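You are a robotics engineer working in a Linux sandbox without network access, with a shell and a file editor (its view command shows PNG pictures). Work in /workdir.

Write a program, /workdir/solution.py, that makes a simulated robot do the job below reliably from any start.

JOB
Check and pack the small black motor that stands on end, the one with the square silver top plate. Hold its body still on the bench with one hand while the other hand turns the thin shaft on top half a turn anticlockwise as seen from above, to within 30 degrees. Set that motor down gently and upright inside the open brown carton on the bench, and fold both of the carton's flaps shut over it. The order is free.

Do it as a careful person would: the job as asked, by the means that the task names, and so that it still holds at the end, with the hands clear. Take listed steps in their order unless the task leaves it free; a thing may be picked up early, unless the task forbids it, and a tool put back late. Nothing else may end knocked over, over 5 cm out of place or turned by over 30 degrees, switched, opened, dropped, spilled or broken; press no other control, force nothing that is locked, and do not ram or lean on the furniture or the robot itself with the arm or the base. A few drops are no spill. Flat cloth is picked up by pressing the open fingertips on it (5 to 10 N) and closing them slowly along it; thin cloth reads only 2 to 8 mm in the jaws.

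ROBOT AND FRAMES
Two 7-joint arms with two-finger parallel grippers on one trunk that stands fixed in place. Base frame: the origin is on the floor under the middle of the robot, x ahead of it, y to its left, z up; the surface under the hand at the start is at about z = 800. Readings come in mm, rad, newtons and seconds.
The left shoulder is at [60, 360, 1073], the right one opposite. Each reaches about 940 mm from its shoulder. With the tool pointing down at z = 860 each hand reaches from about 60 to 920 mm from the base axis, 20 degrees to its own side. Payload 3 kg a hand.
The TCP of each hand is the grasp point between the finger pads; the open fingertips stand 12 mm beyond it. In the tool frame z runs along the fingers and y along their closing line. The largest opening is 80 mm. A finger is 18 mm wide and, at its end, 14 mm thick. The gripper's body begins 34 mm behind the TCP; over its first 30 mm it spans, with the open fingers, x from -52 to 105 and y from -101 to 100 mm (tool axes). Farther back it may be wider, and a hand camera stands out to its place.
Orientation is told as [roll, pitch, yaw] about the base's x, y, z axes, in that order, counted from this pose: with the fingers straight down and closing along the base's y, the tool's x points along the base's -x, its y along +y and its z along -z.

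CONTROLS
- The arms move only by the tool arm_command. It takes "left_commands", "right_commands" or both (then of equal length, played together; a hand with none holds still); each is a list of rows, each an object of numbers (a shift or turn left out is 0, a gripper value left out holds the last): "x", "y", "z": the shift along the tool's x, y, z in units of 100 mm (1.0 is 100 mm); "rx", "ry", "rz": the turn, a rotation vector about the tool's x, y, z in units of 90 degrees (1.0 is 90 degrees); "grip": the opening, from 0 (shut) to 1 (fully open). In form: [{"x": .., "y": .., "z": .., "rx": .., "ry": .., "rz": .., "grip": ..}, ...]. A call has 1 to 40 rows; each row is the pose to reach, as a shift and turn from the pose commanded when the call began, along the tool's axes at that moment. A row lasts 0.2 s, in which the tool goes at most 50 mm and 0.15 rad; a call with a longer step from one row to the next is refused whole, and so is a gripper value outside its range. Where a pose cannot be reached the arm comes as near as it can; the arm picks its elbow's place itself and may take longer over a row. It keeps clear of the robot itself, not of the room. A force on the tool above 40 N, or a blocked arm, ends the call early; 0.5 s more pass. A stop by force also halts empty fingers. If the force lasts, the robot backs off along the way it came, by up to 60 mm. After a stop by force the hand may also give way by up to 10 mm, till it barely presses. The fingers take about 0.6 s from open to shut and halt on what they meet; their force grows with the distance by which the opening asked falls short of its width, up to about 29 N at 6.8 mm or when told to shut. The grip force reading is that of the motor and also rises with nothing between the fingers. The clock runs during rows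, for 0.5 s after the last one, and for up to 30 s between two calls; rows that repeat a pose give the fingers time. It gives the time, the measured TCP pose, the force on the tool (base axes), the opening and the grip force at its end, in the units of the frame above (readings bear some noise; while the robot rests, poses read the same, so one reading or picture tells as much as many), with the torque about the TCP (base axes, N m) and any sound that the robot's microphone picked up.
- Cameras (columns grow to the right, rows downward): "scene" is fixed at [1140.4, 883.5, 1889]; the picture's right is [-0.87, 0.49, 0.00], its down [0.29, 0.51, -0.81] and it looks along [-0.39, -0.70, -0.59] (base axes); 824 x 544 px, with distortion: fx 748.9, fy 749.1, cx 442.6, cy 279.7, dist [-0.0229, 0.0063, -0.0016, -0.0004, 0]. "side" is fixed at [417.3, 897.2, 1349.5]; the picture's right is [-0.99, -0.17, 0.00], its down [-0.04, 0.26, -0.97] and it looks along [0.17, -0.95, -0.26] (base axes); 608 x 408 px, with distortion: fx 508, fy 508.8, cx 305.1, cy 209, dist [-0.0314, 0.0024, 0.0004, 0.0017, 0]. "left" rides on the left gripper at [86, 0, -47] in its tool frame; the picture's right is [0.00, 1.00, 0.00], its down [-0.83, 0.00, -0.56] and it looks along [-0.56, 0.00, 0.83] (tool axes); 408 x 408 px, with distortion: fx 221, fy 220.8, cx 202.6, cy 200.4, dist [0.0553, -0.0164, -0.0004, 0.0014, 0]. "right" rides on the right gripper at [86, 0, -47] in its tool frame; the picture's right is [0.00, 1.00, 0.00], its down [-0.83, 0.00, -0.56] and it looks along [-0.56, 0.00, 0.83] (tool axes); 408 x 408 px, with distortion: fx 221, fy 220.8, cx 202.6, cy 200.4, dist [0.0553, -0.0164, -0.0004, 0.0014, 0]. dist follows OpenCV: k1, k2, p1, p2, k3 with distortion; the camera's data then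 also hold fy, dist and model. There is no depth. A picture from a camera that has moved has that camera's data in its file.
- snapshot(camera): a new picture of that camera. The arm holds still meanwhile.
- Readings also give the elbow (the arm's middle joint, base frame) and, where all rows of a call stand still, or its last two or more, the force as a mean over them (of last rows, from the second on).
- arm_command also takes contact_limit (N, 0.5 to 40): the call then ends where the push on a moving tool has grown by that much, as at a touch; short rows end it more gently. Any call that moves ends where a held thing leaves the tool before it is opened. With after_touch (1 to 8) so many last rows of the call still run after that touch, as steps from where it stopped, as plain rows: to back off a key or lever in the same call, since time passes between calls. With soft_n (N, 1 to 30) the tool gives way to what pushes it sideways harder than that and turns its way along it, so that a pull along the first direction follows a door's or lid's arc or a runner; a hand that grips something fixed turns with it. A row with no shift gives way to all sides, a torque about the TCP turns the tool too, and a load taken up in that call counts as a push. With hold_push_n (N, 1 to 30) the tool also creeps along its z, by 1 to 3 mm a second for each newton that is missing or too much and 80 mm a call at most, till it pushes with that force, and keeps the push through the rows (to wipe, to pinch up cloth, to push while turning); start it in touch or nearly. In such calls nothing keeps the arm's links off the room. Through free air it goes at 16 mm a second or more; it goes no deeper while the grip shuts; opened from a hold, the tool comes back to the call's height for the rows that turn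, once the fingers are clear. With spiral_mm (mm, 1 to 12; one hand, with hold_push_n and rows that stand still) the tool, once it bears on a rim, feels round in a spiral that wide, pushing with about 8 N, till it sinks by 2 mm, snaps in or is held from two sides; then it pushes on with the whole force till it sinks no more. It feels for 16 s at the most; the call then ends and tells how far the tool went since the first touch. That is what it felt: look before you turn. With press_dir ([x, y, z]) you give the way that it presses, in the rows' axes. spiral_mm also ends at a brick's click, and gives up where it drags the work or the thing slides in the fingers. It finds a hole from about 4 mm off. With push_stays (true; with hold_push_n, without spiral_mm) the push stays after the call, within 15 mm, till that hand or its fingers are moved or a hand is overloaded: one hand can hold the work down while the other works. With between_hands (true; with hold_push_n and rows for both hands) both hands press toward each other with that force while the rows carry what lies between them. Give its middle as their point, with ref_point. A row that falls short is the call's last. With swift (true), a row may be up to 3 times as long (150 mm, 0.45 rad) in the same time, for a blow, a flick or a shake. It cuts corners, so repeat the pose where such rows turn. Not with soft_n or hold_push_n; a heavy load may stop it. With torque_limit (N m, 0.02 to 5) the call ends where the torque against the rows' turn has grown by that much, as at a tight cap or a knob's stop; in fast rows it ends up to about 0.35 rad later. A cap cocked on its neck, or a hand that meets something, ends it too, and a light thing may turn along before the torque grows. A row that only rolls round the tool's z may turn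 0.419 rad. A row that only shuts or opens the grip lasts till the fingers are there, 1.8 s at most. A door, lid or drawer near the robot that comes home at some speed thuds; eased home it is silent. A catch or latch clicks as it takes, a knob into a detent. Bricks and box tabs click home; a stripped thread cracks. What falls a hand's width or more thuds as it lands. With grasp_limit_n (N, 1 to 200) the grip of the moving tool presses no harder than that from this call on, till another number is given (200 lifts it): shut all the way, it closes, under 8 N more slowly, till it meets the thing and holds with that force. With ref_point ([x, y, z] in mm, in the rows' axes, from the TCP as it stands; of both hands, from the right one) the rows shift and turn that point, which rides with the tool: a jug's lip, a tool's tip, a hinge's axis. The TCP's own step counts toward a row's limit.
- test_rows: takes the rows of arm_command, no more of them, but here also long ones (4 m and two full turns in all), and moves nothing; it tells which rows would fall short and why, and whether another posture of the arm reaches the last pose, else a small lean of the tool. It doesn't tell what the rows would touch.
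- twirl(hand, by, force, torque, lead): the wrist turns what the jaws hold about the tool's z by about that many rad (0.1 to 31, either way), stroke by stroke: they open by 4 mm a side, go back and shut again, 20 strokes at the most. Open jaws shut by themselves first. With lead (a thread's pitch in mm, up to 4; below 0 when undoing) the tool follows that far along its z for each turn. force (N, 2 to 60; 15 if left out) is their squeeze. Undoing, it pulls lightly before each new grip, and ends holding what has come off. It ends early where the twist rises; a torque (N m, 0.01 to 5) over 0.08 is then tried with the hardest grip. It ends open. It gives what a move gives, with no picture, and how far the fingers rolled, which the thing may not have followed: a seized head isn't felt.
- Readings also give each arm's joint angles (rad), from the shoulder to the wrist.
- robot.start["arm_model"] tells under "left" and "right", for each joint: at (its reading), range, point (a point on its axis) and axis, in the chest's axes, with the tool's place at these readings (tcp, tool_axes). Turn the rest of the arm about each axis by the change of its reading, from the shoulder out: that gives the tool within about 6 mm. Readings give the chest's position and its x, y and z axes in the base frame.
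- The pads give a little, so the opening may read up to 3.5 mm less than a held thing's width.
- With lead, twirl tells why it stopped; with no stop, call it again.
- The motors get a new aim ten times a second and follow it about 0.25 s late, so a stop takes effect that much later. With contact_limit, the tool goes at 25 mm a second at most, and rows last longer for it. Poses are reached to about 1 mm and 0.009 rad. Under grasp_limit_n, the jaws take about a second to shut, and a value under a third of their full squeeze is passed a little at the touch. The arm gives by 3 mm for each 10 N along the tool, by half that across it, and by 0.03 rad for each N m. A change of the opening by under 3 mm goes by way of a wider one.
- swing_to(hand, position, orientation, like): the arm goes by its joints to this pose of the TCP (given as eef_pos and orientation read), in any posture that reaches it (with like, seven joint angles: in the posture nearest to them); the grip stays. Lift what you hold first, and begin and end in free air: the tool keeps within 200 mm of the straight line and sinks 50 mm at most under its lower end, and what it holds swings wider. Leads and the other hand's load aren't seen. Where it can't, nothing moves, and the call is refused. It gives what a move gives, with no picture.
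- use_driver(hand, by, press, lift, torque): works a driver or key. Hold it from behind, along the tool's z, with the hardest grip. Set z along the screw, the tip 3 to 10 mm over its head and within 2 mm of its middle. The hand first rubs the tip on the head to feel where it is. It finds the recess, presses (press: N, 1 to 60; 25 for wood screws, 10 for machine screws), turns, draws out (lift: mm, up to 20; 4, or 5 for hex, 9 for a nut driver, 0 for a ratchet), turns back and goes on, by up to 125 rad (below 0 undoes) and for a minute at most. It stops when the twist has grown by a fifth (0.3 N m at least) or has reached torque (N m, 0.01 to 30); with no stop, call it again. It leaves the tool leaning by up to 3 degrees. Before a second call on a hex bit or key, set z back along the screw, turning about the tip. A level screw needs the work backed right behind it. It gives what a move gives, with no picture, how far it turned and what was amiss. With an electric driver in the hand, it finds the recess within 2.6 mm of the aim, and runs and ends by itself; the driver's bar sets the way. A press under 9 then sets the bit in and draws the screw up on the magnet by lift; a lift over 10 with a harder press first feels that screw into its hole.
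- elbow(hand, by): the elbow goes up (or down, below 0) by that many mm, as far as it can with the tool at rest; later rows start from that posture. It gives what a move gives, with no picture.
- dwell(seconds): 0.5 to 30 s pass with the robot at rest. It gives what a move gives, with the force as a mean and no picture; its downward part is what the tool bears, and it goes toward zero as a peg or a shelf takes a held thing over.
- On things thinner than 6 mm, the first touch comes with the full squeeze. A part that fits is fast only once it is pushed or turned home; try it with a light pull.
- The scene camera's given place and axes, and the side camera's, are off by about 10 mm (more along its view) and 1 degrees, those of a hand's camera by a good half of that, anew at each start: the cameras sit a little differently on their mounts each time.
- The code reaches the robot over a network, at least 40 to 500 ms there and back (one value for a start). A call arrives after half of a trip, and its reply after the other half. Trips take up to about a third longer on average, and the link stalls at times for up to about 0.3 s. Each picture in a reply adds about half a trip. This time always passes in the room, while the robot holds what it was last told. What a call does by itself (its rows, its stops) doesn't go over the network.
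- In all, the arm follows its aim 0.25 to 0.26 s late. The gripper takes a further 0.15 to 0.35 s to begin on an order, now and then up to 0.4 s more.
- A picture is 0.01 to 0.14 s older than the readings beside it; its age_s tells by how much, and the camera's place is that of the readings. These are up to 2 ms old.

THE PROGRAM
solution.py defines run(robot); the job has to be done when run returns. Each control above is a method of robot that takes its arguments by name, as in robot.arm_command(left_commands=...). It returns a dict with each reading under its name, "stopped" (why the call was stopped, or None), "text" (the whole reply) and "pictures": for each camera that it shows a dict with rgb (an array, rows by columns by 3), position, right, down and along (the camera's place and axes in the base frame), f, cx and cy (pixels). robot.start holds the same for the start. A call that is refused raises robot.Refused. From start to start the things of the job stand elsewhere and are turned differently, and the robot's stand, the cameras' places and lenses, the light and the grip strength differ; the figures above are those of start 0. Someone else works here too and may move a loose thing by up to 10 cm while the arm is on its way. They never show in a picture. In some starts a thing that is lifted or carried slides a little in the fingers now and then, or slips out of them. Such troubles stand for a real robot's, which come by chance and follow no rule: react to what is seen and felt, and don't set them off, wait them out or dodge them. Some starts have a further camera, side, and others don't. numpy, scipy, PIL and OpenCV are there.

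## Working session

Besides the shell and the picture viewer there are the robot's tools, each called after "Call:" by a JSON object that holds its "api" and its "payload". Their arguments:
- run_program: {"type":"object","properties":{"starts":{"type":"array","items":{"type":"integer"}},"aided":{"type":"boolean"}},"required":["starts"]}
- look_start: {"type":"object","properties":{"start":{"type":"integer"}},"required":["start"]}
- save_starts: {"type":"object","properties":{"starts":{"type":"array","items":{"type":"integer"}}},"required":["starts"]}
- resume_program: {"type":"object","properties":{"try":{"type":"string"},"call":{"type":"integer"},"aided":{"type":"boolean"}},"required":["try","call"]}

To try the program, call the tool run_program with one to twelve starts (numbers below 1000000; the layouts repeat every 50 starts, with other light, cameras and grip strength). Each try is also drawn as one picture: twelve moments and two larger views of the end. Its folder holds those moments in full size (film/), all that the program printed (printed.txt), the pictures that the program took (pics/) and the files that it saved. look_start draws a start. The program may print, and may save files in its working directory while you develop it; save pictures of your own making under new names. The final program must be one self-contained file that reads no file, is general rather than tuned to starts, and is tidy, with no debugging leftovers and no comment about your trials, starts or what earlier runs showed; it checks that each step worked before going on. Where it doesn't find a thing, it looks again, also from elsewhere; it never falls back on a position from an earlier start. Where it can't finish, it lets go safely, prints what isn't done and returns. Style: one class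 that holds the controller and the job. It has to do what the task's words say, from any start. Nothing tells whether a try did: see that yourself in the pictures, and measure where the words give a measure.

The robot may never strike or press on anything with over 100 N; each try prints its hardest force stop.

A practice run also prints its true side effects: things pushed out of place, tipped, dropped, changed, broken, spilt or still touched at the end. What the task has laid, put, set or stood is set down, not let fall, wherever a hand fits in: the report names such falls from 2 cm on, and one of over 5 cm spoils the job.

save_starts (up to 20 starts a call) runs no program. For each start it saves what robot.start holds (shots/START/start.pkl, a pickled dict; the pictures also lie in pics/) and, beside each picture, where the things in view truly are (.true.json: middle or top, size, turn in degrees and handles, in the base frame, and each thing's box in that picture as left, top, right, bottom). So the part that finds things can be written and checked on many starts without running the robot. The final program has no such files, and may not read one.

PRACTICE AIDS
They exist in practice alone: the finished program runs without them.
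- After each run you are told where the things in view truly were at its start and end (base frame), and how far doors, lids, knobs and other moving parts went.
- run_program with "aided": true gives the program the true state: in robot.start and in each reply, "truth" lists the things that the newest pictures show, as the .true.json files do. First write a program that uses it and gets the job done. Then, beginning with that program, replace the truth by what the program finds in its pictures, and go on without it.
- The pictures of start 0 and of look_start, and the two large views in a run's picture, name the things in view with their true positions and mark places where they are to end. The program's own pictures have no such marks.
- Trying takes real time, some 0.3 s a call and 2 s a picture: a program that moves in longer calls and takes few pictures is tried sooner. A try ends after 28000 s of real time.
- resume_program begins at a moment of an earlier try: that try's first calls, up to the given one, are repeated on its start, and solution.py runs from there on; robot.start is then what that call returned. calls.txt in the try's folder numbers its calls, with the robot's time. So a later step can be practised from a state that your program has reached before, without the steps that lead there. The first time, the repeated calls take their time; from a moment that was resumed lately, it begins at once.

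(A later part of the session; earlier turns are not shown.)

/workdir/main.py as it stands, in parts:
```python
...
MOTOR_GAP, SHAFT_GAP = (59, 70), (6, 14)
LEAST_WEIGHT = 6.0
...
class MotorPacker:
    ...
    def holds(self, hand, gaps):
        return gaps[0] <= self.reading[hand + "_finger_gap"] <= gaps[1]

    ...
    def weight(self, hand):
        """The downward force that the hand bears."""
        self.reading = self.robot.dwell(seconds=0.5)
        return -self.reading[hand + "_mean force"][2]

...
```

```bash
cd /workdir && cat mk.sh && wc -l main.py && sed -n 1,430p main.py
```

```text
cat main.py devtail.py > solution.py
867 main.py
"""Turn the shaft of the small standing motor, pack the motor and fold the carton shut.

Lengths are in mm and angles in degrees, in the base frame; only joint angles are in rad.
A pose is (x, y, z, yaw, lean): the tool points down, leans about its closing line (hand
camera upward for a positive lean) and is then turned about the vertical.
A motor is (x, y, yaw). A carton is (x, y, yaw, angle of back flap, angle of front flap); its
own x runs from the back hinge to the front hinge and its own y along the hinges.
"""
from itertools import chain

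import cv2
import numpy as np
from scipy.optimize import least_squares, minimize
from scipy.spatial.distance import cdist
from scipy.spatial.transform import Rotation

Y_AXIS, Z_AXIS = np.eye(3)[1:]
TOOL_DOWN = np.diag([-1.0, 1.0, -1.0])
CORNERS = np.array([[1.0, 1, 0], [-1, 1, 0], [-1, -1, 0], [1, -1, 0]])

# Sizes and heights of the things.
BENCH = 800.0
PLATE_TOP, PLATE_HALF, HOLE_OFFSET = BENCH + 125, 33.0, 25.0
HALF_WIDTH, HALF_LENGTH, FLAP, CARD = 150.0, 210.0, 148.0, 4.0
RIM = BENCH + 202
STOCK_TOP = BENCH + 100

# Heights of the TCP.
BODY_GRIP, PLATE_GRIP, SHAFT_GRIP = PLATE_TOP - 68, PLATE_TOP - 3, PLATE_TOP + 23
GRIP_HEIGHT = {"left": BODY_GRIP, "right": PLATE_GRIP}
CARRY, HOVER = RIM + 150, RIM + 220
LIFT = 12.0

# Finger gaps that tell that the right thing is held, and the motor's least weight in N.
MOTOR_GAP, SHAFT_GAP = (59, 70), (6, 14)
LEAST_WEIGHT = 6.0
SHAFT_OPENING = 0.35

# Millimetres a row.
FAST, CAREFUL, STEADY, SLOW, GENTLE, CREEP = 40.0, 20.0, 10.0, 5.0, 2.0, 1.0
WANTED_CLEARANCE = 35.0
ROUNDS = 10

PARK = np.array([560, 350, 1350, 215, 80.0])
LOOKOUTS = np.array([[400, -250, 1330, 180, 34], [690, -40, 1370, 180, 34], [430, -300, 1280, 45, -15.0]])
SPARE_LOOKOUTS = np.array([[360, -170, 1260, 20, 0], [400, -430, 1280, 70, 0], [600, -330, 1300, 180, 20],
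                           [430, 20, 1330, 180, 34.0]])
# Postures to start a search from: the left wrist is flipped so that its camera is on top.
PARK_POSTURE = np.array([-0.57, -0.7, 0.56, 2.37, -1.17, 0.51, -1.52])
SIDE_POSTURE = np.array([1.23, 0.76, -0.06, 1.8, -2.3, 0.93, -0.4])
TOP_POSTURE = np.array([0.2, -0.2, 0.0, 1.9, 0.0, 1.3, 0.2])

# The robot's shape as balls: the hand in tool axes, the forearm as (back from wrist, sideways, radius).
HAND_BALLS = np.array(
    [(0, y, 3, 10) for y in (-47, 47)] + [(0, y, -22, 13) for y in (-52, 52)]
    + [(0, y, -56, 23) for y in range(-81, 82, 27)] + [(0, y, -85, 28) for y in range(-76, 77, 38)]
    + [(-38, 0, -53, 22), (88, 0, -52, 21), (55, 0, -75, 12), (0, 0, -130, 48), (0, 65, -118, 27),
       (0, 0, -190, 50), (0, 0, -240, 52)], float)
FOREARM_BALLS = np.array([(330, 0, 58), (275, 0, 58), (220, 0, 52), (180, 50, 45), (140, 80, 42), (100, 87, 42),
                          (55, 92, 42), (0, 85, 55), (0, 40, 52), (0, 0, 50)], float)
ELBOW_BALLS = np.array([(-55, 58), (55, 58)], float)
LOAD_BALLS = np.array([(0, 46), (-45, 36), (-88, 36)], float)

MAP_MIDDLE, MAP_HALF, MAP_STEP = np.array([500.0, -150, 0]), 520, 4


# ---------------------------------------------------------------- geometry

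def about(axis, degrees):
    """Rotation matrices about a unit axis, one for each angle."""
    cross = np.cross(np.eye(3), axis)
    angle = np.radians(degrees)[..., None, None]
    return np.eye(3) + np.sin(angle) * cross + (1 - np.cos(angle)) * (cross @ cross)


def stack(*values):
    """Numbers and arrays side by side along a new last axis."""
    return np.stack(np.broadcast_arrays(*values), -1).astype(float)


def tool_axes(pose):
    return about(Z_AXIS, pose[..., 3]) @ about(Y_AXIS, pose[..., 4]) @ TOOL_DOWN


def raised(pose, by):
    return pose + np.array([0, 0, by, 0, 0])


def at_height(pose, z):
    return raised(pose * [1, 1, 0, 1, 1], z)


def grid(middle, half, step):
    """Points of a level square; rows run along x and columns along y."""
    ticks = np.arange(-half, half + step / 2, step)
    return stack(ticks[:, None], ticks, 0) + middle


def in_steps(route, step, turn):
    """The poses after the first on a route (or on many), at most so many mm and degrees apart."""
    poses = []
    for start, end in zip(route, route[1:]):
        way = end - start
        count = max(np.linalg.norm(way[..., :3], axis=-1).max() / step,
                    np.linalg.norm(way[..., 3:], axis=-1).max() / turn, 1)
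        poses.extend(np.linspace(start, end, int(np.ceil(count)) + 1)[1:])
    return poses


def from_carton(carton, across, along):
    """Base x and y of a place given in the carton's axes."""
    place = stack(across, along, 0) @ about(Z_AXIS, carton[2]).T
    return place[..., 0] + carton[0], place[..., 1] + carton[1]


def to_carton(carton, points):
    """Across, along and height of points in the carton's axes."""
    return np.moveaxis((points - [carton[0], carton[1], 0]) @ about(Z_AXIS, carton[2]), -1, 0)


def carton_distance(carton, points):
    """Distance of points from the nearest wall or flap."""
    def sheet(u, half_u, v, half_v, off):
        return np.sqrt(np.maximum(abs(u) - half_u, 0) ** 2 + np.maximum(abs(v) - half_v, 0) ** 2 + off ** 2)

    across, along, z = to_carton(carton, points)
    middle, half = (RIM + BENCH) / 2, (RIM - BENCH) / 2
    sheets = [sheet(along, HALF_LENGTH, z - middle, half, abs(across) - HALF_WIDTH + CARD),
              sheet(across, HALF_WIDTH, z - middle, half, abs(along) - HALF_LENGTH + CARD)]
    for side, angle in zip((-1, 1), np.radians(carton[3:])):
        inward, up = HALF_WIDTH - side * across, z - RIM
        sheets.append(sheet(along, HALF_LENGTH, inward * np.cos(angle) + up * np.sin(angle) - FLAP / 2, FLAP / 2,
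                            up * np.cos(angle) - inward * np.sin(angle)))
    return np.min(sheets, 0) - CARD


# ---------------------------------------------------------------- kinematics, for many postures at once

def forward(arm, joints):
    """TCP, tool axes, and a point on and the direction of each joint's axis."""
    turn, shift = np.broadcast_to(np.eye(3), joints.shape[:-1] + (3, 3)), arm["chest"]
    points, hinges = [], []
    for i, (point, axis) in enumerate(zip(arm["point"], arm["axis"])):
        points.append(turn @ point + shift)
        hinges.append(turn @ axis)
        turn = turn @ about(axis, np.degrees(joints[..., i] - arm["at"][i]))
        shift = points[-1] - turn @ point
    return turn @ arm["tcp"] + shift, turn @ arm["tool_axes"].T, np.stack(points, -2), np.stack(hinges, -2)


def inverse(arm, pose, joints, rounds):
    """The posture near the given one that comes closest to the pose, and its miss in mm."""
    lever, goal = 300.0, tool_axes(pose)
    for _ in range(rounds):
        tcp, axes, points, hinges = forward(arm, joints)
        error = np.concatenate([(pose[..., :3] - tcp) / lever, np.cross(axes, goal, axis=-2).sum(-1) / 2], -1)
        effect = np.concatenate([np.cross(hinges, tcp[..., None, :] - points) / lever, hinges], -1)
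        normal = effect.swapaxes(-1, -2) @ effect + 1e-3 * np.eye(6)
        step = (effect @ np.linalg.solve(normal, error[..., None]))[..., 0]
        joints = np.clip(joints + step / np.maximum(1, abs(step).max(-1, keepdims=True) / 0.4), *arm["range"].T)
    return joints, lever * np.linalg.norm(error, axis=-1)


def arm_balls(arm, joints):
    """Middles and radii of the balls that cover hand, forearm and elbow."""
    tcp, axes, points, hinges = forward(arm, joints)
    elbow, wrist, forearm = points[..., 3:4, :], points[..., 4:5, :], hinges[..., 4:5, :]
    back = forearm * np.sign((forearm * (elbow - wrist)).sum(-1, keepdims=True))
    middles = [tcp[..., None, :] + HAND_BALLS[:, :3] @ axes.swapaxes(-1, -2),
               wrist + FOREARM_BALLS[:, :1] * back + FOREARM_BALLS[:, 1:2] * hinges[..., 5:6, :],
               elbow + ELBOW_BALLS[:, :1] * hinges[..., 3:4, :]]
    return np.concatenate(middles, -2), np.r_[HAND_BALLS[:, 3], FOREARM_BALLS[:, 2], ELBOW_BALLS[:, 1]]


def top_posture(yaw, swivel=0.0):
    """A rough posture of the right arm with the tool down at this yaw and the elbow swung aside."""
    return TOP_POSTURE + stack(-swivel, 0, swivel, 0, 0, 0, -np.radians(yaw))


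# ---------------------------------------------------------------- vision

def project(picture, mount, points):
    """Pixels of points. The mount is the camera's shift (mm) and turn (degrees) from its given place."""
    axes = np.array([picture["right"], picture["down"], picture["along"]])
    seen = ((points - picture["position"]) @ axes.T - mount[:3]) @ Rotation.from_rotvec(np.radians(mount[3:])).as_matrix()
    x, y = np.moveaxis(np.clip(seen[..., :2] / np.maximum(seen[..., 2:], 1), -1.4, 1.4), -1, 0)
    k1, k2, p1, p2, k3 = picture.get("dist", np.zeros(5))
    r2 = x * x + y * y
    gain = 1 + r2 * (k1 + r2 * (k2 + r2 * k3))
    return stack(picture["f"] * (x * gain + 2 * p1 * x * y + p2 * (r2 + 2 * x * x)) + picture["cx"],
                 picture.get("fy", picture["f"]) * (y * gain + p1 * (r2 + 2 * y * y) + 2 * p2 * x * y) + picture["cy"])


def sample(image, pixels):
    return cv2.remap(image.astype(np.float32), pixels.astype(np.float32), None, cv2.INTER_LINEAR)


def past_fingers(picture):
    """The part of a hand camera's picture that the open gripper leaves free."""
    rows, columns = np.indices(picture["rgb"].shape[:2])
    x, y = (columns - picture["cx"]) / picture["f"], (rows - picture["cy"]) / picture["f"]
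    return ~((y > 0.24) & (abs(x) > 0.26) | (y > 0.75))


def colour_cast(picture):
    """The camera's gains in red, green and blue, from a picture whose bottom shows only grey things."""
    bottom = cv2.blur(picture["rgb"].astype(np.float32), (7, 7))[int(picture["cy"] + 0.6 * picture["f"]):] + 0.1
    return np.median(bottom / bottom[..., 1:2], axis=(0, 1))


def colours(picture):
    return cv2.split(cv2.GaussianBlur(picture["rgb"].astype(np.float32), (0, 0), 0.9))


def cardboard(picture):
    red, green, blue = colours(picture)
    mask = (red > green) & (green - blue > 0.1 * green + 2) & (red - blue > 0.2 * red + 3)
    mask = cv2.morphologyEx(mask.astype(np.uint8), cv2.MORPH_OPEN, np.ones((3, 3), np.uint8))
    return cv2.morphologyEx(mask, cv2.MORPH_CLOSE, np.ones((5, 5), np.uint8))


def bare_bench(picture):
    red, green, blue = colours(picture)
    return (green - red > 0.12 * green + 2) & (green - blue > 0.05 * green + 1) & past_fingers(picture)


def plate_holes(motor):
    return HOLE_OFFSET * CORNERS @ about(Z_AXIS, motor[2]).T + [motor[0], motor[1], PLATE_TOP]


def find_holes(picture, mount, motor):
    """The middles of the plate's four holes, sought near where they should be; NaN for a hidden one."""
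    silver, holes = picture["rgb"].min(2), plate_holes(motor)
    disc = cv2.getStructuringElement(cv2.MORPH_ELLIPSE, (19, 19))
    for hole in holes:
        for radius in (6.5, 5, 5):
            points = grid(hole, 10, 0.5)
            patch = sample(silver, project(picture, mount, points))
            near = np.linalg.norm(points - hole, axis=-1) < radius
            dark = cv2.morphologyEx(patch, cv2.MORPH_BLACKHAT, disc) * near
            if dark.max() <= 0.08 * patch.max():
                hole[:] = np.nan
                break
            hole[:] = np.average(points.reshape(-1, 3), 0, np.maximum(dark - 0.4 * dark.max(), 0).ravel())
    return holes


def find_plate(picture, mount, middle, half):
    """The motor whose light square plate shows near a place, roughly; or None."""
    step, rim = 2.0, 22
    points = grid([middle[0], middle[1], PLATE_TOP], half + rim * step, step)
    plan = sample(picture["rgb"].min(2), project(picture, mount, points))
    # A faint chequer keeps blank areas from matching every pattern.
    plan += 8 * (np.indices(plan.shape).sum(0) % 2)
    yaws, scores = np.arange(0, 90, 5), []
    for yaw in yaws:
        x, y, _ = np.moveaxis(abs(grid(0, rim * step, step) @ about(Z_AXIS, yaw)), -1, 0)
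        inside = np.minimum(PLATE_HALF - np.maximum(x, y), np.hypot(x - HOLE_OFFSET, y - HOLE_OFFSET) - 3)
        pattern = cv2.GaussianBlur(np.clip(inside / step + 0.5, 0, 1).astype(np.float32), (0, 0), 0.7)
        scores.append(cv2.matchTemplate(plan, pattern, cv2.TM_CCOEFF_NORMED))
    turn, row, column = np.unravel_index(np.argmax(scores), np.shape(scores))
    return np.r_[points[row + rim, column + rim, :2], yaws[turn]] if np.max(scores) > 0.83 else None


def hole_pixels(picture, mount, motor):
    """The pixels of the plate's holes, if all four show near the motor's place and form a true square; or None."""
    motor = find_plate(picture, mount, motor, 40)
    if motor is None:
        return None
    holes = find_holes(picture, mount, motor)
    spokes = (holes - holes.mean(0)) @ [1, 1j, 0] * (CORNERS @ [0.5, -0.5j, 0])
    square = abs(spokes - spokes.mean()).max() < 0.7 and abs(abs(spokes.mean()) - HOLE_OFFSET) < 2
    return project(picture, mount, holes) if square else None


def plate_in_place(picture, mount, motor):
    """Whether at least three of the plate's holes show where they should."""
    return (np.linalg.norm(find_holes(picture, mount, motor) - plate_holes(motor), axis=1) < 2.8).sum() >= 3


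def calibrate(sightings, motor):
    """The camera's mount and the motor that fit (picture, holes' pixels) pairs, and each pair's miss in pixels."""
    def misses(guess):
        found = []
        for picture, pixels in sightings:
            expected = project(picture, guess[:6], plate_holes(guess[6:]))
            found.append(min((expected - np.roll(pixels, k, 0) for k in range(4)), key=np.linalg.norm))
        return np.ravel(found)

    slack = np.array([5, 5, 10, 0.6, 0.6, 0.6])
    best = least_squares(lambda guess: np.r_[misses(guess) / 0.3, guess[:6] / slack], np.r_[np.zeros(6), motor]).x
    return best[:6], best[6:], abs(misses(best)).reshape(len(sightings), -1).max(1)


def carton_outline(picture, mount, carton):
    """The mask that such a carton would fill in the picture."""
    box = CORNERS * [HALF_WIDTH, HALF_LENGTH, 0] + [0, 0, RIM]
    faces = [box] + [[a, b, (*b[:2], BENCH), (*a[:2], BENCH)] for a, b in zip(box, np.roll(box, 1, 0))]
    for side, angle, (a, b) in zip((-1, 1), np.radians(carton[3:]), (box[[1, 2]], box[[0, 3]])):
        flap = FLAP * np.array([-side * np.cos(angle), 0, np.sin(angle)])
        faces.append([a, b, b + flap, a + flap])
    faces = np.array(faces) @ about(Z_AXIS, carton[2]).T + [carton[0], carton[1], 0]
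    edges = np.linspace(faces, np.roll(faces, -1, 1), 4, endpoint=False, axis=2).reshape(len(faces), -1, 3)
    mask = np.zeros(picture["rgb"].shape[:2], np.uint8)
    for polygon in np.round(project(picture, mount, edges) * 16).astype(np.int32):
        cv2.fillPoly(mask, [polygon], 1, shift=4)
    return mask


def outside_by(mask):
    """Each pixel's distance from the mask's border, negative inside."""
    return cv2.distanceTransform(1 - mask, cv2.DIST_L2, 3) - cv2.distanceTransform(mask, cv2.DIST_L2, 3)


def carton_match(picture, mount, carton, free):
    """How much of a band along the expected outline has cardboard inside and none outside."""
    outline = carton_outline(picture, mount, carton)
    distance = abs(outside_by(outline))
    band = (distance > 3) & (distance < 12) & free
    return 1 - ((outline != cardboard(picture)) & band).sum() / max(band.sum(), 2000)


def fit_carton(pictures, mount, flaps):
    """The carton whose outline fits the cardboard in the pictures; flaps are the angles to begin with."""
    masks = [cardboard(picture) for picture in pictures]
    fields = [(outside_by(mask) - 0.5) * past_fingers(picture) for picture, mask in zip(pictures, masks)]

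    def refine(carton, cap, steps, rounds):
        capped = [np.clip(field, -cap, cap) for field in fields]
        return minimize(lambda guess: sum(float(np.vdot(field, carton_outline(picture, mount, guess)))
                                          for picture, field in zip(pictures, capped)),
                        carton, method="Nelder-Mead",
                        options=dict(initial_simplex=np.vstack([carton, carton + np.diag(steps)]), maxfev=rounds))

    points = grid([750, 0, RIM], 500, 10)
    votes = sum(sample(mask, project(picture, mount, points)) for picture, mask in zip(pictures, masks))
    middle = points[votes >= min(1.5, votes.max())].mean(0)
    best = min((refine(np.r_[middle[:2], yaw, flaps], 8, [40, 40, 15, 20, 20], 150) for yaw in (-40, 0, 40)),
               key=lambda result: result.fun)
    best = refine(best.x, 6, [15, 15, 4, 10, 10], 250)
    return refine(best.x, 3, [4, 4, 1, 3, 3], 200).x


def bench_edge(picture, mount, motor):
    """The bench's light front edge as (x at y = 0, slope). If none shows, it is taken to run by the motor."""
    xs, ys = np.arange(min(200, motor[0] - 60), motor[0], 2.0), np.arange(-200, 201, 4.0)
    best = 3.0, (motor[0] - PLATE_HALF, 0.0)
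    for slope in np.linspace(-0.2, 0.2, 41):
        points = stack(xs[:, None] + slope * ys, motor[1] + ys, BENCH)
        plan = sample(picture["rgb"].mean(2), project(picture, mount, points))
        ridge = np.median(plan[3:-3] - np.maximum(plan[:-6], plan[6:]), axis=1)
        if ridge.max() > best[0]:
            best = ridge.max(), (xs[3 + ridge.argmax()] - slope * motor[1], slope)
    return best[1]


def past_edge(edge, points):
    """How far points lie beyond the bench's front edge."""
    return points[..., 0] - edge[0] - edge[1] * points[..., 1]


def stock_map(pictures, mount, motor, carton, edge):
    """Distances over the bench from all that is not bare bench, motor or carton."""
    points = grid(MAP_MIDDLE + [0, 0, (BENCH + STOCK_TOP) / 2], MAP_HALF, MAP_STEP)
    free = np.any([sample(bare_bench(picture), project(picture, mount, points)) > 0.5 for picture in pictures], 0)
    across, along, _ = to_carton(carton, points)
    free |= (abs(across) < HALF_WIDTH + 20) & (abs(along) < HALF_LENGTH + 20)
    free |= (np.linalg.norm(points[..., :2] - motor[:2], axis=-1) < 50) | (past_edge(edge, points) < 8)
    free = cv2.morphologyEx(free.astype(np.uint8), cv2.MORPH_CLOSE, np.ones((3, 3), np.uint8))
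    return cv2.distanceTransform(free, cv2.DIST_L2, 5) * MAP_STEP


# ---------------------------------------------------------------- the controller and the job

class MotorPacker:
    """The left hand holds the motor's body; the right one looks, turns the shaft, packs and folds.

    Each step of the job goes in rounds: look, end if the step's goal is met, else do one thing
    toward it. What meets something unexpected raises RuntimeError. After every round the hands
    let go and retrace their trails into free air.
    """

    def __init__(self, robot):
        self.robot = robot
        self.reading = robot.start
        self.arms = {}
        for hand in ("left", "right"):
            arm = {key: np.array(value, float) for key, value in robot.start["arm_model"][hand].items()}
            arm["axis"] /= np.linalg.norm(arm["axis"], axis=1, keepdims=True)
            self.arms[hand] = dict(arm, chest=np.array(robot.start["chest position"]))
        self.random = np.random.default_rng(0)
        self.mount = np.zeros(6)
        self.cast = self.motor = self.carton = self.edge = self.stock = None
        self.trails = {"left": [], "right": []}
        self.turned = 0.0
        self.felt_home = np.zeros(2, bool)

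    # ------------------------------------------------------------ moving

    def tool(self, hand):
        axes = Rotation.from_euler("xyz", self.reading[hand + "_orientation"]).as_matrix() @ TOOL_DOWN
        return np.array(self.reading[hand + "_eef_pos"], float), axes

    def pose(self, hand):
        """The measured pose, with the yaw in the range that the wrist covers."""
        place, axes = self.tool(hand)
        yaw = (np.degrees(np.arctan2(-axes[0, 1], axes[1, 1])) + 130) % 360 - 130
        return np.r_[place, yaw, np.degrees(np.arctan2(axes[2, 0], -axes[2, 2]))]

    def joints(self, hand):
        return np.array(self.reading[hand + "_joint angles"])

    def command(self, hand, rows, **options):
        self.reading = self.robot.arm_command(**{hand + "_commands": rows}, **options)
        return self.reading["stopped"]

    def lead(self, hand, poses, step, **options):
        """Move in straight lines through the poses; returns why the move was stopped, if it was."""
        way = np.array(in_steps([self.pose(hand), *poses], step, 7))
        calls = max(len(way) / 39, np.ptp(way[:, 3:], axis=0).sum() / 150)
        for part in np.array_split(way, int(np.ceil(calls))):
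            place, axes = self.tool(hand)
            shifts = (part[:, :3] - place) @ axes / 100
            turns = Rotation.from_matrix(axes.T @ tool_axes(part)).as_rotvec() / (np.pi / 2)
            rows = [dict(zip(("x", "y", "z", "rx", "ry", "rz"), row)) for row in np.c_[shifts, turns].tolist()]
            if self.command(hand, rows + rows[-1:], **options):
                return self.reading["stopped"]
            if abs(self.pose(hand) - part[-1]).max() > 10:
                raise RuntimeError(f"the {hand} hand falls short of its pose")
        return None
```

```bash
cd /workdir && sed -n 430,900p main.py
```

```text
        return None

    def move(self, hand, *poses, step=FAST, **options):
        """A move on which nothing should be touched or lost."""
        stopped = self.lead(hand, poses, step, **options)
        if stopped:
            raise RuntimeError(f"the {hand} hand was stopped: {stopped}")

    def ease_to(self, hand, pose):
        """Feel the way to a pose and take out what is left of the error there."""
        for _ in range(3):
            self.move(hand, pose, step=SLOW, contact_limit=4)
            if np.linalg.norm(self.pose(hand)[:3] - pose[:3]) < 1:
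                return

    def swing(self, hand, pose, posture):
        """Go by the joints to a pose in free air, in the posture nearest to the given one."""
        posture, _ = inverse(self.arms[hand], pose, posture, 40)
        orientation = Rotation.from_matrix(tool_axes(pose) @ TOOL_DOWN).as_euler("xyz")
        self.reading = self.robot.swing_to(hand=hand, position=pose[:3].tolist(), orientation=orientation.tolist(),
                                           like=posture.tolist())
        if self.reading["stopped"]:
            raise RuntimeError(f"the {hand} hand was stopped: {self.reading['stopped']}")

    def grip(self, hand, opening):
        self.command(hand, [{"grip": opening}] * 2)

    def holds(self, hand, gaps):
        return gaps[0] <= self.reading[hand + "_finger_gap"] <= gaps[1]

    def grasp(self, hand, gaps, name):
        self.grip(hand, 0.0)
        if not self.holds(hand, gaps):
            raise RuntimeError(f"the {name} is not between the fingers")

    def weight(self, hand):
        """The downward force that the hand bears."""
        self.reading = self.robot.dwell(seconds=0.5)
        return -self.reading[hand + "_mean force"][2]

    def lift(self, hand):
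        """Lift the grasped motor clear of the bench and feel that it hangs in balance."""
        self.move(hand, raised(self.pose(hand), LIFT), step=GENTLE)
        if self.weight(hand) < LEAST_WEIGHT:
            raise RuntimeError("the motor does not hang in the fingers")
        if np.linalg.norm(self.reading[hand + "_wrist_torque"][:2]) > 0.18:
            raise RuntimeError("the motor is held off its middle")

    def carry(self, hand, pose):
        """Feel the way with the motor. A slide in the fingers jolts like a touch, but only a touch comes again."""
        last = np.inf
        while self.lead(hand, [pose], SLOW, contact_limit=6):
            if not self.holds(hand, MOTOR_GAP):
                raise RuntimeError("the motor slipped out of the fingers")
            if np.linalg.norm(self.pose(hand)[:3] - last) < 8:
                raise RuntimeError("something is in the motor's way")
            last = self.pose(hand)[:3]

    def set_down(self, hand, height):
        """Lower the TCP to about this height, until what is under the motor bears its weight; then let go."""
        lowest = at_height(self.pose(hand), height - 10)
        if self.pose(hand)[2] > height + 35:
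            self.carry(hand, at_height(lowest, height + 25))
        self.lead(hand, [lowest], GENTLE, contact_limit=5)
        for _ in range(25):
            load = self.weight(hand)
            if load < 2:
                return self.grip(hand, 1.0)
            if self.pose(hand)[2] < lowest[2] + 2:
                break
            self.move(hand, raised(self.pose(hand), -max(1, 0.25 * load)), step=GENTLE)
        raise RuntimeError("nothing bears the motor")

    def withdraw(self, hand):
        """Put back what the hand carries, let go and retrace its trail without sinking."""
        trail = self.trails[hand]
        if trail and self.holds(hand, MOTOR_GAP) and self.weight(hand) > LEAST_WEIGHT:
            while len(trail) > 2:
                self.move(hand, trail[-1], step=CAREFUL)
                trail.pop()
            self.set_down(hand, GRIP_HEIGHT[hand])
        if trail and self.holds(hand, (3, 78)):
            self.grip(hand, SHAFT_OPENING if self.holds(hand, (3, 30)) else 1.0)
        while trail:
            self.move(hand, at_height(trail[-1], max(trail[-1][2], self.pose(hand)[2])), step=CAREFUL)
            trail.pop()

    def clear_hands(self):
        self.withdraw("right")
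        self.withdraw("left")
        if abs(self.pose("left") - PARK).max() > 10:
            if self.pose("left")[4] < 45:
                self.move("left", np.r_[PARK[:3], 0, 0])
            self.swing("left", PARK, PARK_POSTURE)

    # ------------------------------------------------------------ looking

    def picture(self, pose=None):
        """A picture from the right hand at rest, after going to the pose if one is given."""
        if pose is not None:
            self.move("right", pose)
        self.reading = self.robot.dwell(seconds=0.5)
        picture = self.robot.snapshot(camera="right")["pictures"]["right"]
        if self.cast is None:
            # The first lookout has the robot's own grey trunk in view.
            self.cast = colour_cast(picture)
        return dict(picture, rgb=picture["rgb"] / self.cast)

    def look_round(self):
        self.grip("right", 1.0)
        self.swing("right", LOOKOUTS[0], top_posture(LOOKOUTS[0, 3]))
        return [self.picture()] + [self.picture(pose) for pose in LOOKOUTS[1:]]

    def find_motor(self, pictures):
        """Find the motor roughly, in these pictures or else from further lookouts."""
        for picture in chain(pictures, map(self.picture, SPARE_LOOKOUTS)):
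            self.motor = find_plate(picture, self.mount, MAP_MIDDLE, 400)
            if self.motor is not None:
                return
        raise RuntimeError("no standing motor is in sight")

    def measure_carton(self, pictures):
        flaps = (100, 100) if self.carton is None else self.carton[3:]
        carton = fit_carton(pictures, self.mount, flaps)
        if np.median([carton_match(picture, self.mount, carton, past_fingers(picture)) for picture in pictures]) < 0.8:
            raise RuntimeError("the carton does not show clearly")
        self.carton = carton

    def survey(self, pictures):
        """Look at the motor from above, calibrate the camera on its plate and measure the carton and the free bench."""
        pictures = pictures + [self.picture(stack(*self.motor[:2], HOVER, yaw, 0)) for yaw in (180, 90, 0, -90)]
        sightings = [(picture, hole_pixels(picture, self.mount, self.motor)) for picture in pictures]
        sightings = [(picture, pixels) for picture, pixels in sightings if pixels is not None]
        while len(sightings) >= 3:
            mount, motor, misses = calibrate(sightings, self.motor)
            if misses.max() < 0.6:
                break
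            del sightings[misses.argmax()]
        else:
            raise RuntimeError("the pictures do not agree on where the motor stands")
        self.mount, self.motor = mount, motor
        self.measure_carton(pictures)
        self.edge = bench_edge(pictures[0], mount, motor)
        self.stock = stock_map(pictures, mount, motor, self.carton, self.edge)

    def confirm_motor(self):
        if not plate_in_place(self.picture(), self.mount, self.motor):
            raise RuntimeError("the motor is no longer where it was seen")

    def confirm_carton(self):
        picture = self.picture()
        free = past_fingers(picture).astype(np.uint8)
        if self.holds("right", MOTOR_GAP):
            pose = self.pose("right")
            box = np.concatenate([45 * CORNERS + [0, 0, z] for z in (12, -135)]) @ about(Z_AXIS, pose[3]).T + pose[:3]
            cv2.fillConvexPoly(free, cv2.convexHull(project(picture, self.mount, box).astype(np.int32)), 0)
        if carton_match(picture, self.mount, self.carton, free > 0) < 0.5:
            raise RuntimeError("the carton is no longer where it was seen")

    # ------------------------------------------------------------ planning

    def stock_distance(self, points):
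        cells = np.round((points[..., :2] - MAP_MIDDLE[:2] + MAP_HALF) / MAP_STEP).astype(int).clip(0, len(self.stock) - 1)
        return np.hypot(self.stock[cells[..., 0], cells[..., 1]], np.maximum(points[..., 2] - STOCK_TOP, 0))

    def margins(self, hand, routes, postures, carton=None, load=False):
        """The first posture of each route, and all its margins in mm: of the balls, the joints and the reach."""
        arm, other = self.arms[hand], "left" if hand == "right" else "right"
        poses = np.array([routes[0], *in_steps(routes, 45, 20)])
        trace = [inverse(arm, poses[0], postures, 25)]
        for pose in poses[1:]:
            trace.append(inverse(arm, pose, trace[-1][0], 4))
        joints, misses = map(np.array, zip(*trace))
        middles, radii = arm_balls(arm, joints)
        if load:
            middles = np.concatenate([middles, poses[..., None, :3] + LOAD_BALLS[:, :1] * Z_AXIS], -2)
            radii = np.r_[radii, LOAD_BALLS[:, 1]]
        robot, robot_radii = arm_balls(self.arms[other], self.joints(other))
        shoulders = [each["point"][0] + each["chest"] - drop * Z_AXIS for each in self.arms.values() for drop in (0, 100, 200)]
        robot, robot_radii = np.r_[robot, shoulders], np.r_[robot_radii, [85] * len(shoulders)]
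        room = np.min([carton_distance(self.carton if carton is None else carton, middles), self.stock_distance(middles),
                       (cdist(middles.reshape(-1, 3), robot) - robot_radii).min(1).reshape(middles.shape[:-1]) - 15], 0)
        low, high = arm["range"].T
        low = np.r_[low[:3], 0.7, low[4:]]
        travel = 250 * np.minimum(joints - low, high - joints) - 5
        reach = WANTED_CLEARANCE - 15 * misses[..., None]
        return joints[0], np.concatenate([room - radii, travel, reach], -1).min(0)

    def plan(self, hand, build, guess, spread, bounds, **options):
        """Search the numbers of build(...) -> (route, posture) for the clearest route; None if none is clear."""
        guess, spread, best = np.array(guess, float), np.array(spread, float), (np.inf,)
        for _ in range(8):
            numbers = np.clip(guess + spread * self.random.standard_normal((100, len(guess))), *np.transpose(bounds))
            route, postures = build(*numbers.T)
            routes = np.array(np.broadcast_arrays(*route))
            postures, margins = self.margins(hand, routes, postures, **options)
            costs = (np.maximum(WANTED_CLEARANCE - margins, 0) ** 3).sum(1)
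            good = np.argsort(costs)[:15]
            if costs[good[0]] < best[0]:
                best = costs[good[0]], margins[good[0]], routes[:, good[0]], postures[good[0]]
            guess, spread = numbers[good].mean(0), 0.4 * spread + 0.7 * numbers[good].std(0)
        return best[2:] if best[1].min() > 0 else None

    def room_for_turn(self, places):
        """The right hand's least margin on the way down to a shaft at each place, round and up again."""
        route = [stack(*places.T, z, yaw, 0) for z, yaw in ((HOVER, -55), (SHAFT_GRIP, -55), (SHAFT_GRIP, 170), (HOVER, 170))]
        return self.margins("right", np.array(route), top_posture(route[0][:, 3]))[1].min(1)

    def roomy_place(self, elbow_room):
        """The nearest other place on the bench with room to turn the shaft and so much room round the motor."""
        places = grid([*self.motor[:2], BENCH], 220, 12).reshape(-1, 3)
        places = places[(past_edge(self.edge, places) > 55) & (self.stock_distance(places) > elbow_room)
                        & (carton_distance(self.carton, places) > 100), :2]
        places = places[np.linalg.norm(places - self.motor[:2], axis=1) > 25]
        if len(places):
            places = places[self.room_for_turn(places) > 25]
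        if not len(places):
            raise RuntimeError("the bench has no free place for the motor")
        return places[np.linalg.norm(places - self.motor[:2], axis=1).argmin()]

    def side_plan(self, place):
        """The left hand's route to the body, and on with it to a place and out."""
        def build(heading, swivel, back):
            def at(middle, short, z):
                return stack(middle[0] - short * np.cos(np.radians(heading)), middle[1] - short * np.sin(np.radians(heading)),
                             z, heading + 180, 80)
            route = [at(self.motor, back, HOVER), at(self.motor, 80, BODY_GRIP + 10), at(self.motor, 6, BODY_GRIP),
                     at(place, 6, BODY_GRIP), at(place, 80, BODY_GRIP + 10), at(place, back, HOVER)]
            return route, SIDE_POSTURE + stack(-swivel, 0, swivel, 0, 0, 0, 0)

        return self.plan("left", build, (-35, 0, 130), (15, 0.4, 40), ((-80, 10), (-1, 1), (80, 220)))

    def top_route(self, heading, lean):
        """The right hand's way down to the two flats of the plate that face the heading best."""
        yaw = self.motor[2] + 90 * np.round((heading - self.motor[2]) / 90)
        return [stack(*self.motor[:2], z, yaw, lean) for z in (HOVER, PLATE_GRIP + 90, PLATE_GRIP)]

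    def top_plan(self, place):
        """The right hand's route to the plate, and on with it to a place and out."""
        def build(heading, swivel):
            route = self.top_route(heading, 0)
            yaw = route[0][:, 3]
            return route + [stack(*place, z, yaw, 0) for z in (PLATE_GRIP, PLATE_GRIP + 90, HOVER)], top_posture(yaw, swivel)

        return self.plan("right", build, (45, 0), (60, 0.3), ((-45, 135), (-1, 1)))

    def packing_plan(self):
        """The right hand's route to the plate, round the back flap's end and down into the carton."""
        def build(heading, lean, swivel, yaw, passing, entry_across, entry_along, across, along):
            route = self.top_route(heading, lean)
            yaw = yaw + self.carton[2]
            route += [stack(*self.motor[:2], CARRY, route[0][:, 3], lean),
                      stack(*from_carton(self.carton, passing, -HALF_LENGTH - 140), CARRY, yaw, lean),
                      stack(*from_carton(self.carton, entry_across, entry_along), CARRY, yaw, lean),
                      stack(*from_carton(self.carton, across, along), PLATE_GRIP + CARD + 30, yaw, lean),
                      stack(*from_carton(self.carton, across, along), PLATE_GRIP + CARD, yaw, lean)]
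            return route, top_posture(route[0][:, 3], swivel)

        return self.plan("right", build, (90, -16, 0, 110, -100, -60, -80, -20, -70), (60, 6, 0.4, 20, 40, 30, 30, 20, 30),
                         ((-45, 150), (-22, 0), (-1, 1), (60, 150), (-200, 0), (-120, 60), (-150, 60), (-70, 70), (-130, 60)),
                         load=True)

    def folding_plan(self, flap):
        """The shut fingers' route behind a flap's edge, near its right end, and round the hinge."""
        side, start = (-1, 1)[flap], max(self.carton[3 + flap], 30)

        def build(heading, first_lean, last_lean, swivel):
            def at(angle, off):
                radius, turn = FLAP - np.interp(angle, (40, 80), (26, 8)), np.radians(angle)
                across = side * (HALF_WIDTH - radius * np.cos(turn) + off * np.sin(turn))
                return stack(*from_carton(self.carton, across, 35 - HALF_LENGTH), RIM + radius * np.sin(turn) + off * np.cos(turn),
                             self.carton[2] + 180 + heading, last_lean + (first_lean - last_lean) * min(angle / 80, 1))
            behind = at(start, 27 if side > 0 else 45)
            before = behind - np.pad(70 * tool_axes(behind)[..., 2], ((0, 0), (0, 2)))
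            route = [at_height(before, HOVER), before, behind] + [at(angle, 15) for angle in np.linspace(start, 6, 10)]
            return route + [at(0, 15)], top_posture(behind[:, 3], swivel)

        shut = self.carton.copy()
        shut[3 + flap] = -90
        return self.plan("right", build, (0, 42, 22, 0), (6, 6, 3, 0.3), ((0, 20), (35, 58), (15, 26), (-1, 1)), carton=shut)

    # ------------------------------------------------------------ the job

    def watch_pose(self):
        """A pose from which the right hand sees the plate and is out of the left hand's way."""
        return stack(self.motor[0] + 40, self.motor[1] - 150, HOVER, 90, 0)

    def take_motor(self, hand, route, posture):
        """Go along a plan's first three poses and grasp the motor, looking on the way that it still stands there."""
        high, near, grasp = route[:3]
        self.swing(hand, high, posture)
        self.grip(hand, 1.0)
        self.trails[hand] = [high]
        # The left hand comes down beside the motor, so it is watched for longer.
        for pose in in_steps([high, near], 45, 7)[-4 if hand == "left" else -1:]:
            self.move(hand, pose, step=SLOW, contact_limit=6)
            self.confirm_motor()
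        self.trails[hand].append(near)
        self.ease_to(hand, grasp)
        if hand == "left":
            self.confirm_motor()
        self.grasp(hand, MOTOR_GAP, "motor")

    def make_room(self):
        """Carry the motor just clear of the bench to a roomier place, by its body or else by its plate."""
        self.move("right", self.watch_pose())
        hand, plan = "left", self.side_plan(self.roomy_place(75))
        if not plan:
            hand, plan = "right", self.top_plan(self.roomy_place(90))
        if not plan:
            raise RuntimeError("neither hand has a clear way to the motor")
        old, new = plan[0][2:4]
        self.take_motor(hand, *plan)
        self.lift(hand)
        try:
            self.carry(hand, raised(new, LIFT))
        finally:
            for pose in self.trails[hand]:
                pose[:2] += self.pose(hand)[:2] - old[:2]
        self.set_down(hand, GRIP_HEIGHT[hand])

    def twist(self):
        """Pinch the shaft of the held motor and turn it through what is left of the half turn."""
        # The open fingers stand across the left hand's line, clear of its camera.
        high = stack(*self.motor[:2], HOVER, self.pose("left")[3] - 180, 0)
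        self.swing("right", high, top_posture(high[3]))
        self.grip("right", SHAFT_OPENING)
        self.trails["right"] = [self.watch_pose(), high]
        self.move("right", at_height(high, SHAFT_GRIP + 60), step=CAREFUL)
        self.ease_to("right", at_height(high, SHAFT_GRIP))
        self.grasp("right", SHAFT_GAP, "shaft")
        before = self.pose("right")[3]
        turns = np.linspace(0, 180 - self.turned, 37)[1:].tolist()
        stopped = self.command("right", [{"rz": -turn / 90} for turn in turns], contact_limit=15)
        self.turned += self.pose("right")[3] - before
        self.trails["right"][-1] = at_height(self.pose("right"), HOVER)
        if stopped or not self.holds("right", SHAFT_GAP) or not self.holds("left", MOTOR_GAP):
            raise RuntimeError("the turn of the shaft was cut short")

    def stow(self, route, posture):
        lifted, beside, entry, low, floor = route[3:]
        self.take_motor("right", route, posture)
        self.lift("right")
        trail = self.trails["right"]
        for pose in (lifted, beside):
            self.move("right", pose, step=CAREFUL)
            trail.append(pose)
        for pose in (entry, low):
            self.confirm_carton()
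            self.carry("right", pose)
            trail.append(pose)
        self.set_down("right", floor[2])

    def fold(self, flap):
        plan = self.folding_plan(flap)
        if not plan:
            raise RuntimeError("a flap is out of reach")
        (high, before, behind, *arc, shut), posture = plan
        self.move("right", high)
        self.swing("right", high, posture)
        self.confirm_carton()
        self.grip("right", 0.0)
        self.trails["right"] = [high]
        try:
            self.move("right", before, behind, step=SLOW, contact_limit=6)
            self.move("right", *arc, step=STEADY, contact_limit=8)
            home = self.lead("right", [raised(shut, -10)], CREEP, contact_limit=4)
        finally:
            self.trails["right"].append(raised(self.pose("right"), 60))
        if not home or abs(self.pose("right")[2] - shut[2]) > 10:
            raise RuntimeError("a flap did not come home")
        self.carton[3 + flap] = 0
        self.felt_home[flap] = True

    def turn_shaft(self):
        """One round of turning the shaft; true if it is turned."""
        if self.turned > 170:
            return True
        pictures = self.look_round()
        self.find_motor(pictures)
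        self.survey(pictures)
        roomy = self.room_for_turn(self.motor[None, :2])[0] > 12
        self.move("right", self.watch_pose())
        plan = roomy and self.side_plan(self.motor[:2])
        if plan:
            self.take_motor("left", *plan)
            self.twist()
        else:
            self.make_room()
        return False

    def pack_motor(self):
        """One round of packing; true if the pictures show the motor standing in the carton."""
        pictures = self.look_round()
        self.find_motor(pictures)
        self.measure_carton(pictures)
        across, along, _ = to_carton(self.carton, np.r_[self.motor[:2], BENCH])
        if abs(across) < HALF_WIDTH and abs(along) < HALF_LENGTH:
            return True
        self.survey(pictures)
        plan = self.packing_plan()
        if plan:
            self.stow(*plan)
        else:
            self.make_room()
        return False

    def fold_flaps(self):
        """One round of folding, the nearer flap first; true if both were felt to come home and show shut."""
        self.measure_carton(self.look_round())
        still_open = np.flatnonzero(~self.felt_home | (self.carton[3:] > 15))
        if len(still_open):
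            self.fold(still_open[0])
        return not len(still_open)

    def achieve(self, step):
        """Run a step's rounds until its goal is met. The last rounds only clear the hands."""
        for rounds_left in range(ROUNDS, -3, -1):
            try:
                self.clear_hands()
                if rounds_left <= 0 or step():
                    return rounds_left > 0
            except (RuntimeError, self.robot.Refused) as trouble:
                print(f"Setback: {trouble}.")
        return False

    def run(self):
        steps = [(self.turn_shaft, "turning the shaft"), (self.pack_motor, "packing the motor"),
                 (self.fold_flaps, "folding the flaps")]
        for index, (step, _) in enumerate(steps):
            if not self.achieve(step):
                print("Not done: " + ", ".join(name for _, name in steps[index:]) + ".")
                return
        print("Done: the shaft is turned, the motor stands in the carton and the flaps are shut.")


def run(robot):
    MotorPacker(robot).run()
```

```bash
cd /workdir && cp main.py main_v3.py && python3 - <<'E'
s=open('main.py').read()
a="""        if trail and self.holds(hand, MOTOR_GAP) and self.weight(hand) > LEAST_WEIGHT:
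"""
b="""        if trail and self.holds(hand, MOTOR_GAP) and (len(trail) > 2 or self.weight(hand) > LEAST_WEIGHT):
"""
assert a in s; s=s.replace(a,b)
a="""                raise RuntimeError("something is in the motor's way")
"""
b="""                raise RuntimeError("the carried motor touches something")
"""
assert a in s; s=s.replace(a,b)
open('main.py','w').write(s)
E
awk 'length>120{print FILENAME": "FNR": "length": "$0}' main.py; python3 -m pyflakes main.py 2>&1 | head; cat devtail.py; cat lg.sh
```

```text
main.py: 185: 122:     seen = ((points - picture["position"]) @ axes.T - mount[:3]) @ Rotation.from_rotvec(np.radians(mount[3:])).as_matrix()
main.py: 592: 123:         cells = np.round((points[..., :2] - MAP_MIDDLE[:2] + MAP_HALF) / MAP_STEP).astype(int).clip(0, len(self.stock) - 1)
main.py: 608: 127:         shoulders = [each["point"][0] + each["chest"] - drop * Z_AXIS for each in self.arms.values() for drop in (0, 100, 200)]
main.py: 610: 121:         room = np.min([carton_distance(self.carton if carton is None else carton, middles), self.stock_distance(middles),
main.py: 635: 126:         route = [stack(*places.T, z, yaw, 0) for z, yaw in ((HOVER, -55), (SHAFT_GRIP, -55), (SHAFT_GRIP, 170), (HOVER, 170))]
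main.py: 654: 126:                 return stack(middle[0] - short * np.cos(np.radians(heading)), middle[1] - short * np.sin(np.radians(heading)),
main.py: 672: 125:             return route + [stack(*place, z, yaw, 0) for z in (PLATE_GRIP, PLATE_GRIP + 90, HOVER)], top_posture(yaw, swivel)
main.py: 688: 123:         return self.plan("right", build, (90, -16, 0, 110, -100, -60, -80, -20, -70), (60, 6, 0.4, 20, 40, 30, 30, 20, 30),
main.py: 689: 126:                          ((-45, 150), (-22, 0), (-1, 1), (60, 150), (-200, 0), (-120, 60), (-150, 60), (-70, 70), (-130, 60)),
main.py: 700: 131:                 return stack(*from_carton(self.carton, across, 35 - HALF_LENGTH), RIM + radius * np.sin(turn) + off * np.cos(turn),
main.py: 709: 125:         return self.plan("right", build, (0, 42, 22, 0), (6, 6, 3, 0.3), ((0, 20), (35, 58), (15, 26), (-1, 1)), carton=shut)
python3.13: No module named pyflakes


# ---- dev logging
import pickle, time, builtins
def print(*a):
    t = ' '.join(map(str, a)); _f.write(t + '\n'); _f.flush()
    if t.startswith(('Setback', 'Not done', 'Done', 'NOTE')): builtins.print(t[:230])
class _Log:
    def __init__(s, robot):
        s.r = robot; s.start = robot.start; s.Refused = robot.Refused; s.n = 0; s.pics = []; s.truth = {}
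    def __getattr__(s, name):
        def f(**kw):
            rep = getattr(s.r, name)(**kw); s.n += 1
            for t in rep.get('truth', []) or []: s.truth[t['name']] = t
            if name == 'snapshot':
                s.pics.append((s.n, rep['pictures'][kw['camera']], dict(s.truth), s.last))
                m = s.truth.get('black motor', {}); c = s.truth.get('open carton', {})
                print(s.n, 'snap', len(s.pics) - 1, m.get('centre'), m.get('yaw'), c.get('top') or c.get('centre'), c.get('yaw')); return rep
            if 't' not in rep: return rep
            s.last = {k: v for k, v in rep.items() if k != 'pictures'}
            h = kw.get('hand') or ('left' if 'left_commands' in kw else 'right')
            ex = [x for x in rep['text'].split('\n') if not x.startswith(('t:', 'left_', 'right_', 'chest', 'left joints', 'right joints'))]
            if name == 'dwell':
                print(s.n, 'dwell', rep['left_mean force'], rep['right_mean force'], rep['right_wrist_torque'], ex or ''); return rep
            print(s.n, name[:5], h[0], rep['t'], rep[h + '_eef_pos'], rep[h + '_orientation'], 'F', rep[h + '_contact_force'], 'T', rep[h + '_wrist_torque'], 'gap', rep[h + '_finger_gap'],
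                  'q', np.round(rep[h + '_joint angles'], 2).tolist(), kw.get('contact_limit', ''), ex or '')
            ex = [x for x in ex if 'stops so far' not in x]
            if ex and 'changed by as much' not in str(ex): print('NOTE', s.n, ex)
            return rep
        return f
def _wrap(name, show):
    old = globals()[name]
    def new(*a, **k):
        r = old(*a, **k); print('   ', name, show(r, a)); return r
    globals()[name] = new
_wrap('calibrate', lambda r, a: (len(a[0]), r[0].round(2).tolist(), r[1].round(1).tolist(), r[2].round(2).tolist()))
_wrap('fit_carton', lambda r, a: r.round(1).tolist())
_wrap('carton_match', lambda r, a: round(r, 3))
_wrap('plate_in_place', lambda r, a: (r, np.linalg.norm(find_holes(*a) - plate_holes(a[2]), axis=1).round(1).tolist()))
_wrap('colour_cast', lambda r, a: r.round(2).tolist())
_wrap('bench_edge', lambda r, a: r)
_wrap('find_plate', lambda r, a: r is not None and r.round(1).tolist())
class _Dev(MotorPacker):
    def plan(self, hand, *a, **k):
        t = time.process_time(); r = super().plan(hand, *a, **k)
        if r:
            m = self.margins(hand, r[0][:, None], r[1][None], **k)[1][0]; o = np.argsort(m)[:5]
            print('    plan', hand, round(time.process_time() - t, 1), 's', [(int(i), round(m[i])) for i in o], r[0].round().tolist(), r[1].round(2).tolist())
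        else: print('    plan', hand, 'NONE')
        return r
def run(robot):
    global _f
    _f = open('log.txt', 'w'); log = _Log(robot)
    try: _Dev(log).run()
    finally: pickle.dump(log.pics, open('pics.pkl', 'wb'))
# usage: lg.sh run from to
awk -v a=$2 -v b=$3 '{ if ($1 ~ /^[0-9]+$/) n=$1; if (n>=a && n<=b) print }' runs/$1/log.txt | grep -v -e '^NOTE' -e 'carton_match' | sed -e 's/; the commanded.*//' -e "s/\['stops so far[^]]*\]//" -e 's/the force on the tool changed by as much as was asked/TOUCH/' -e 's/, / /g' -e 's/arm_c //' -e 's/q \[[^]]*\]//' | cut -c1-${4:-230}
```

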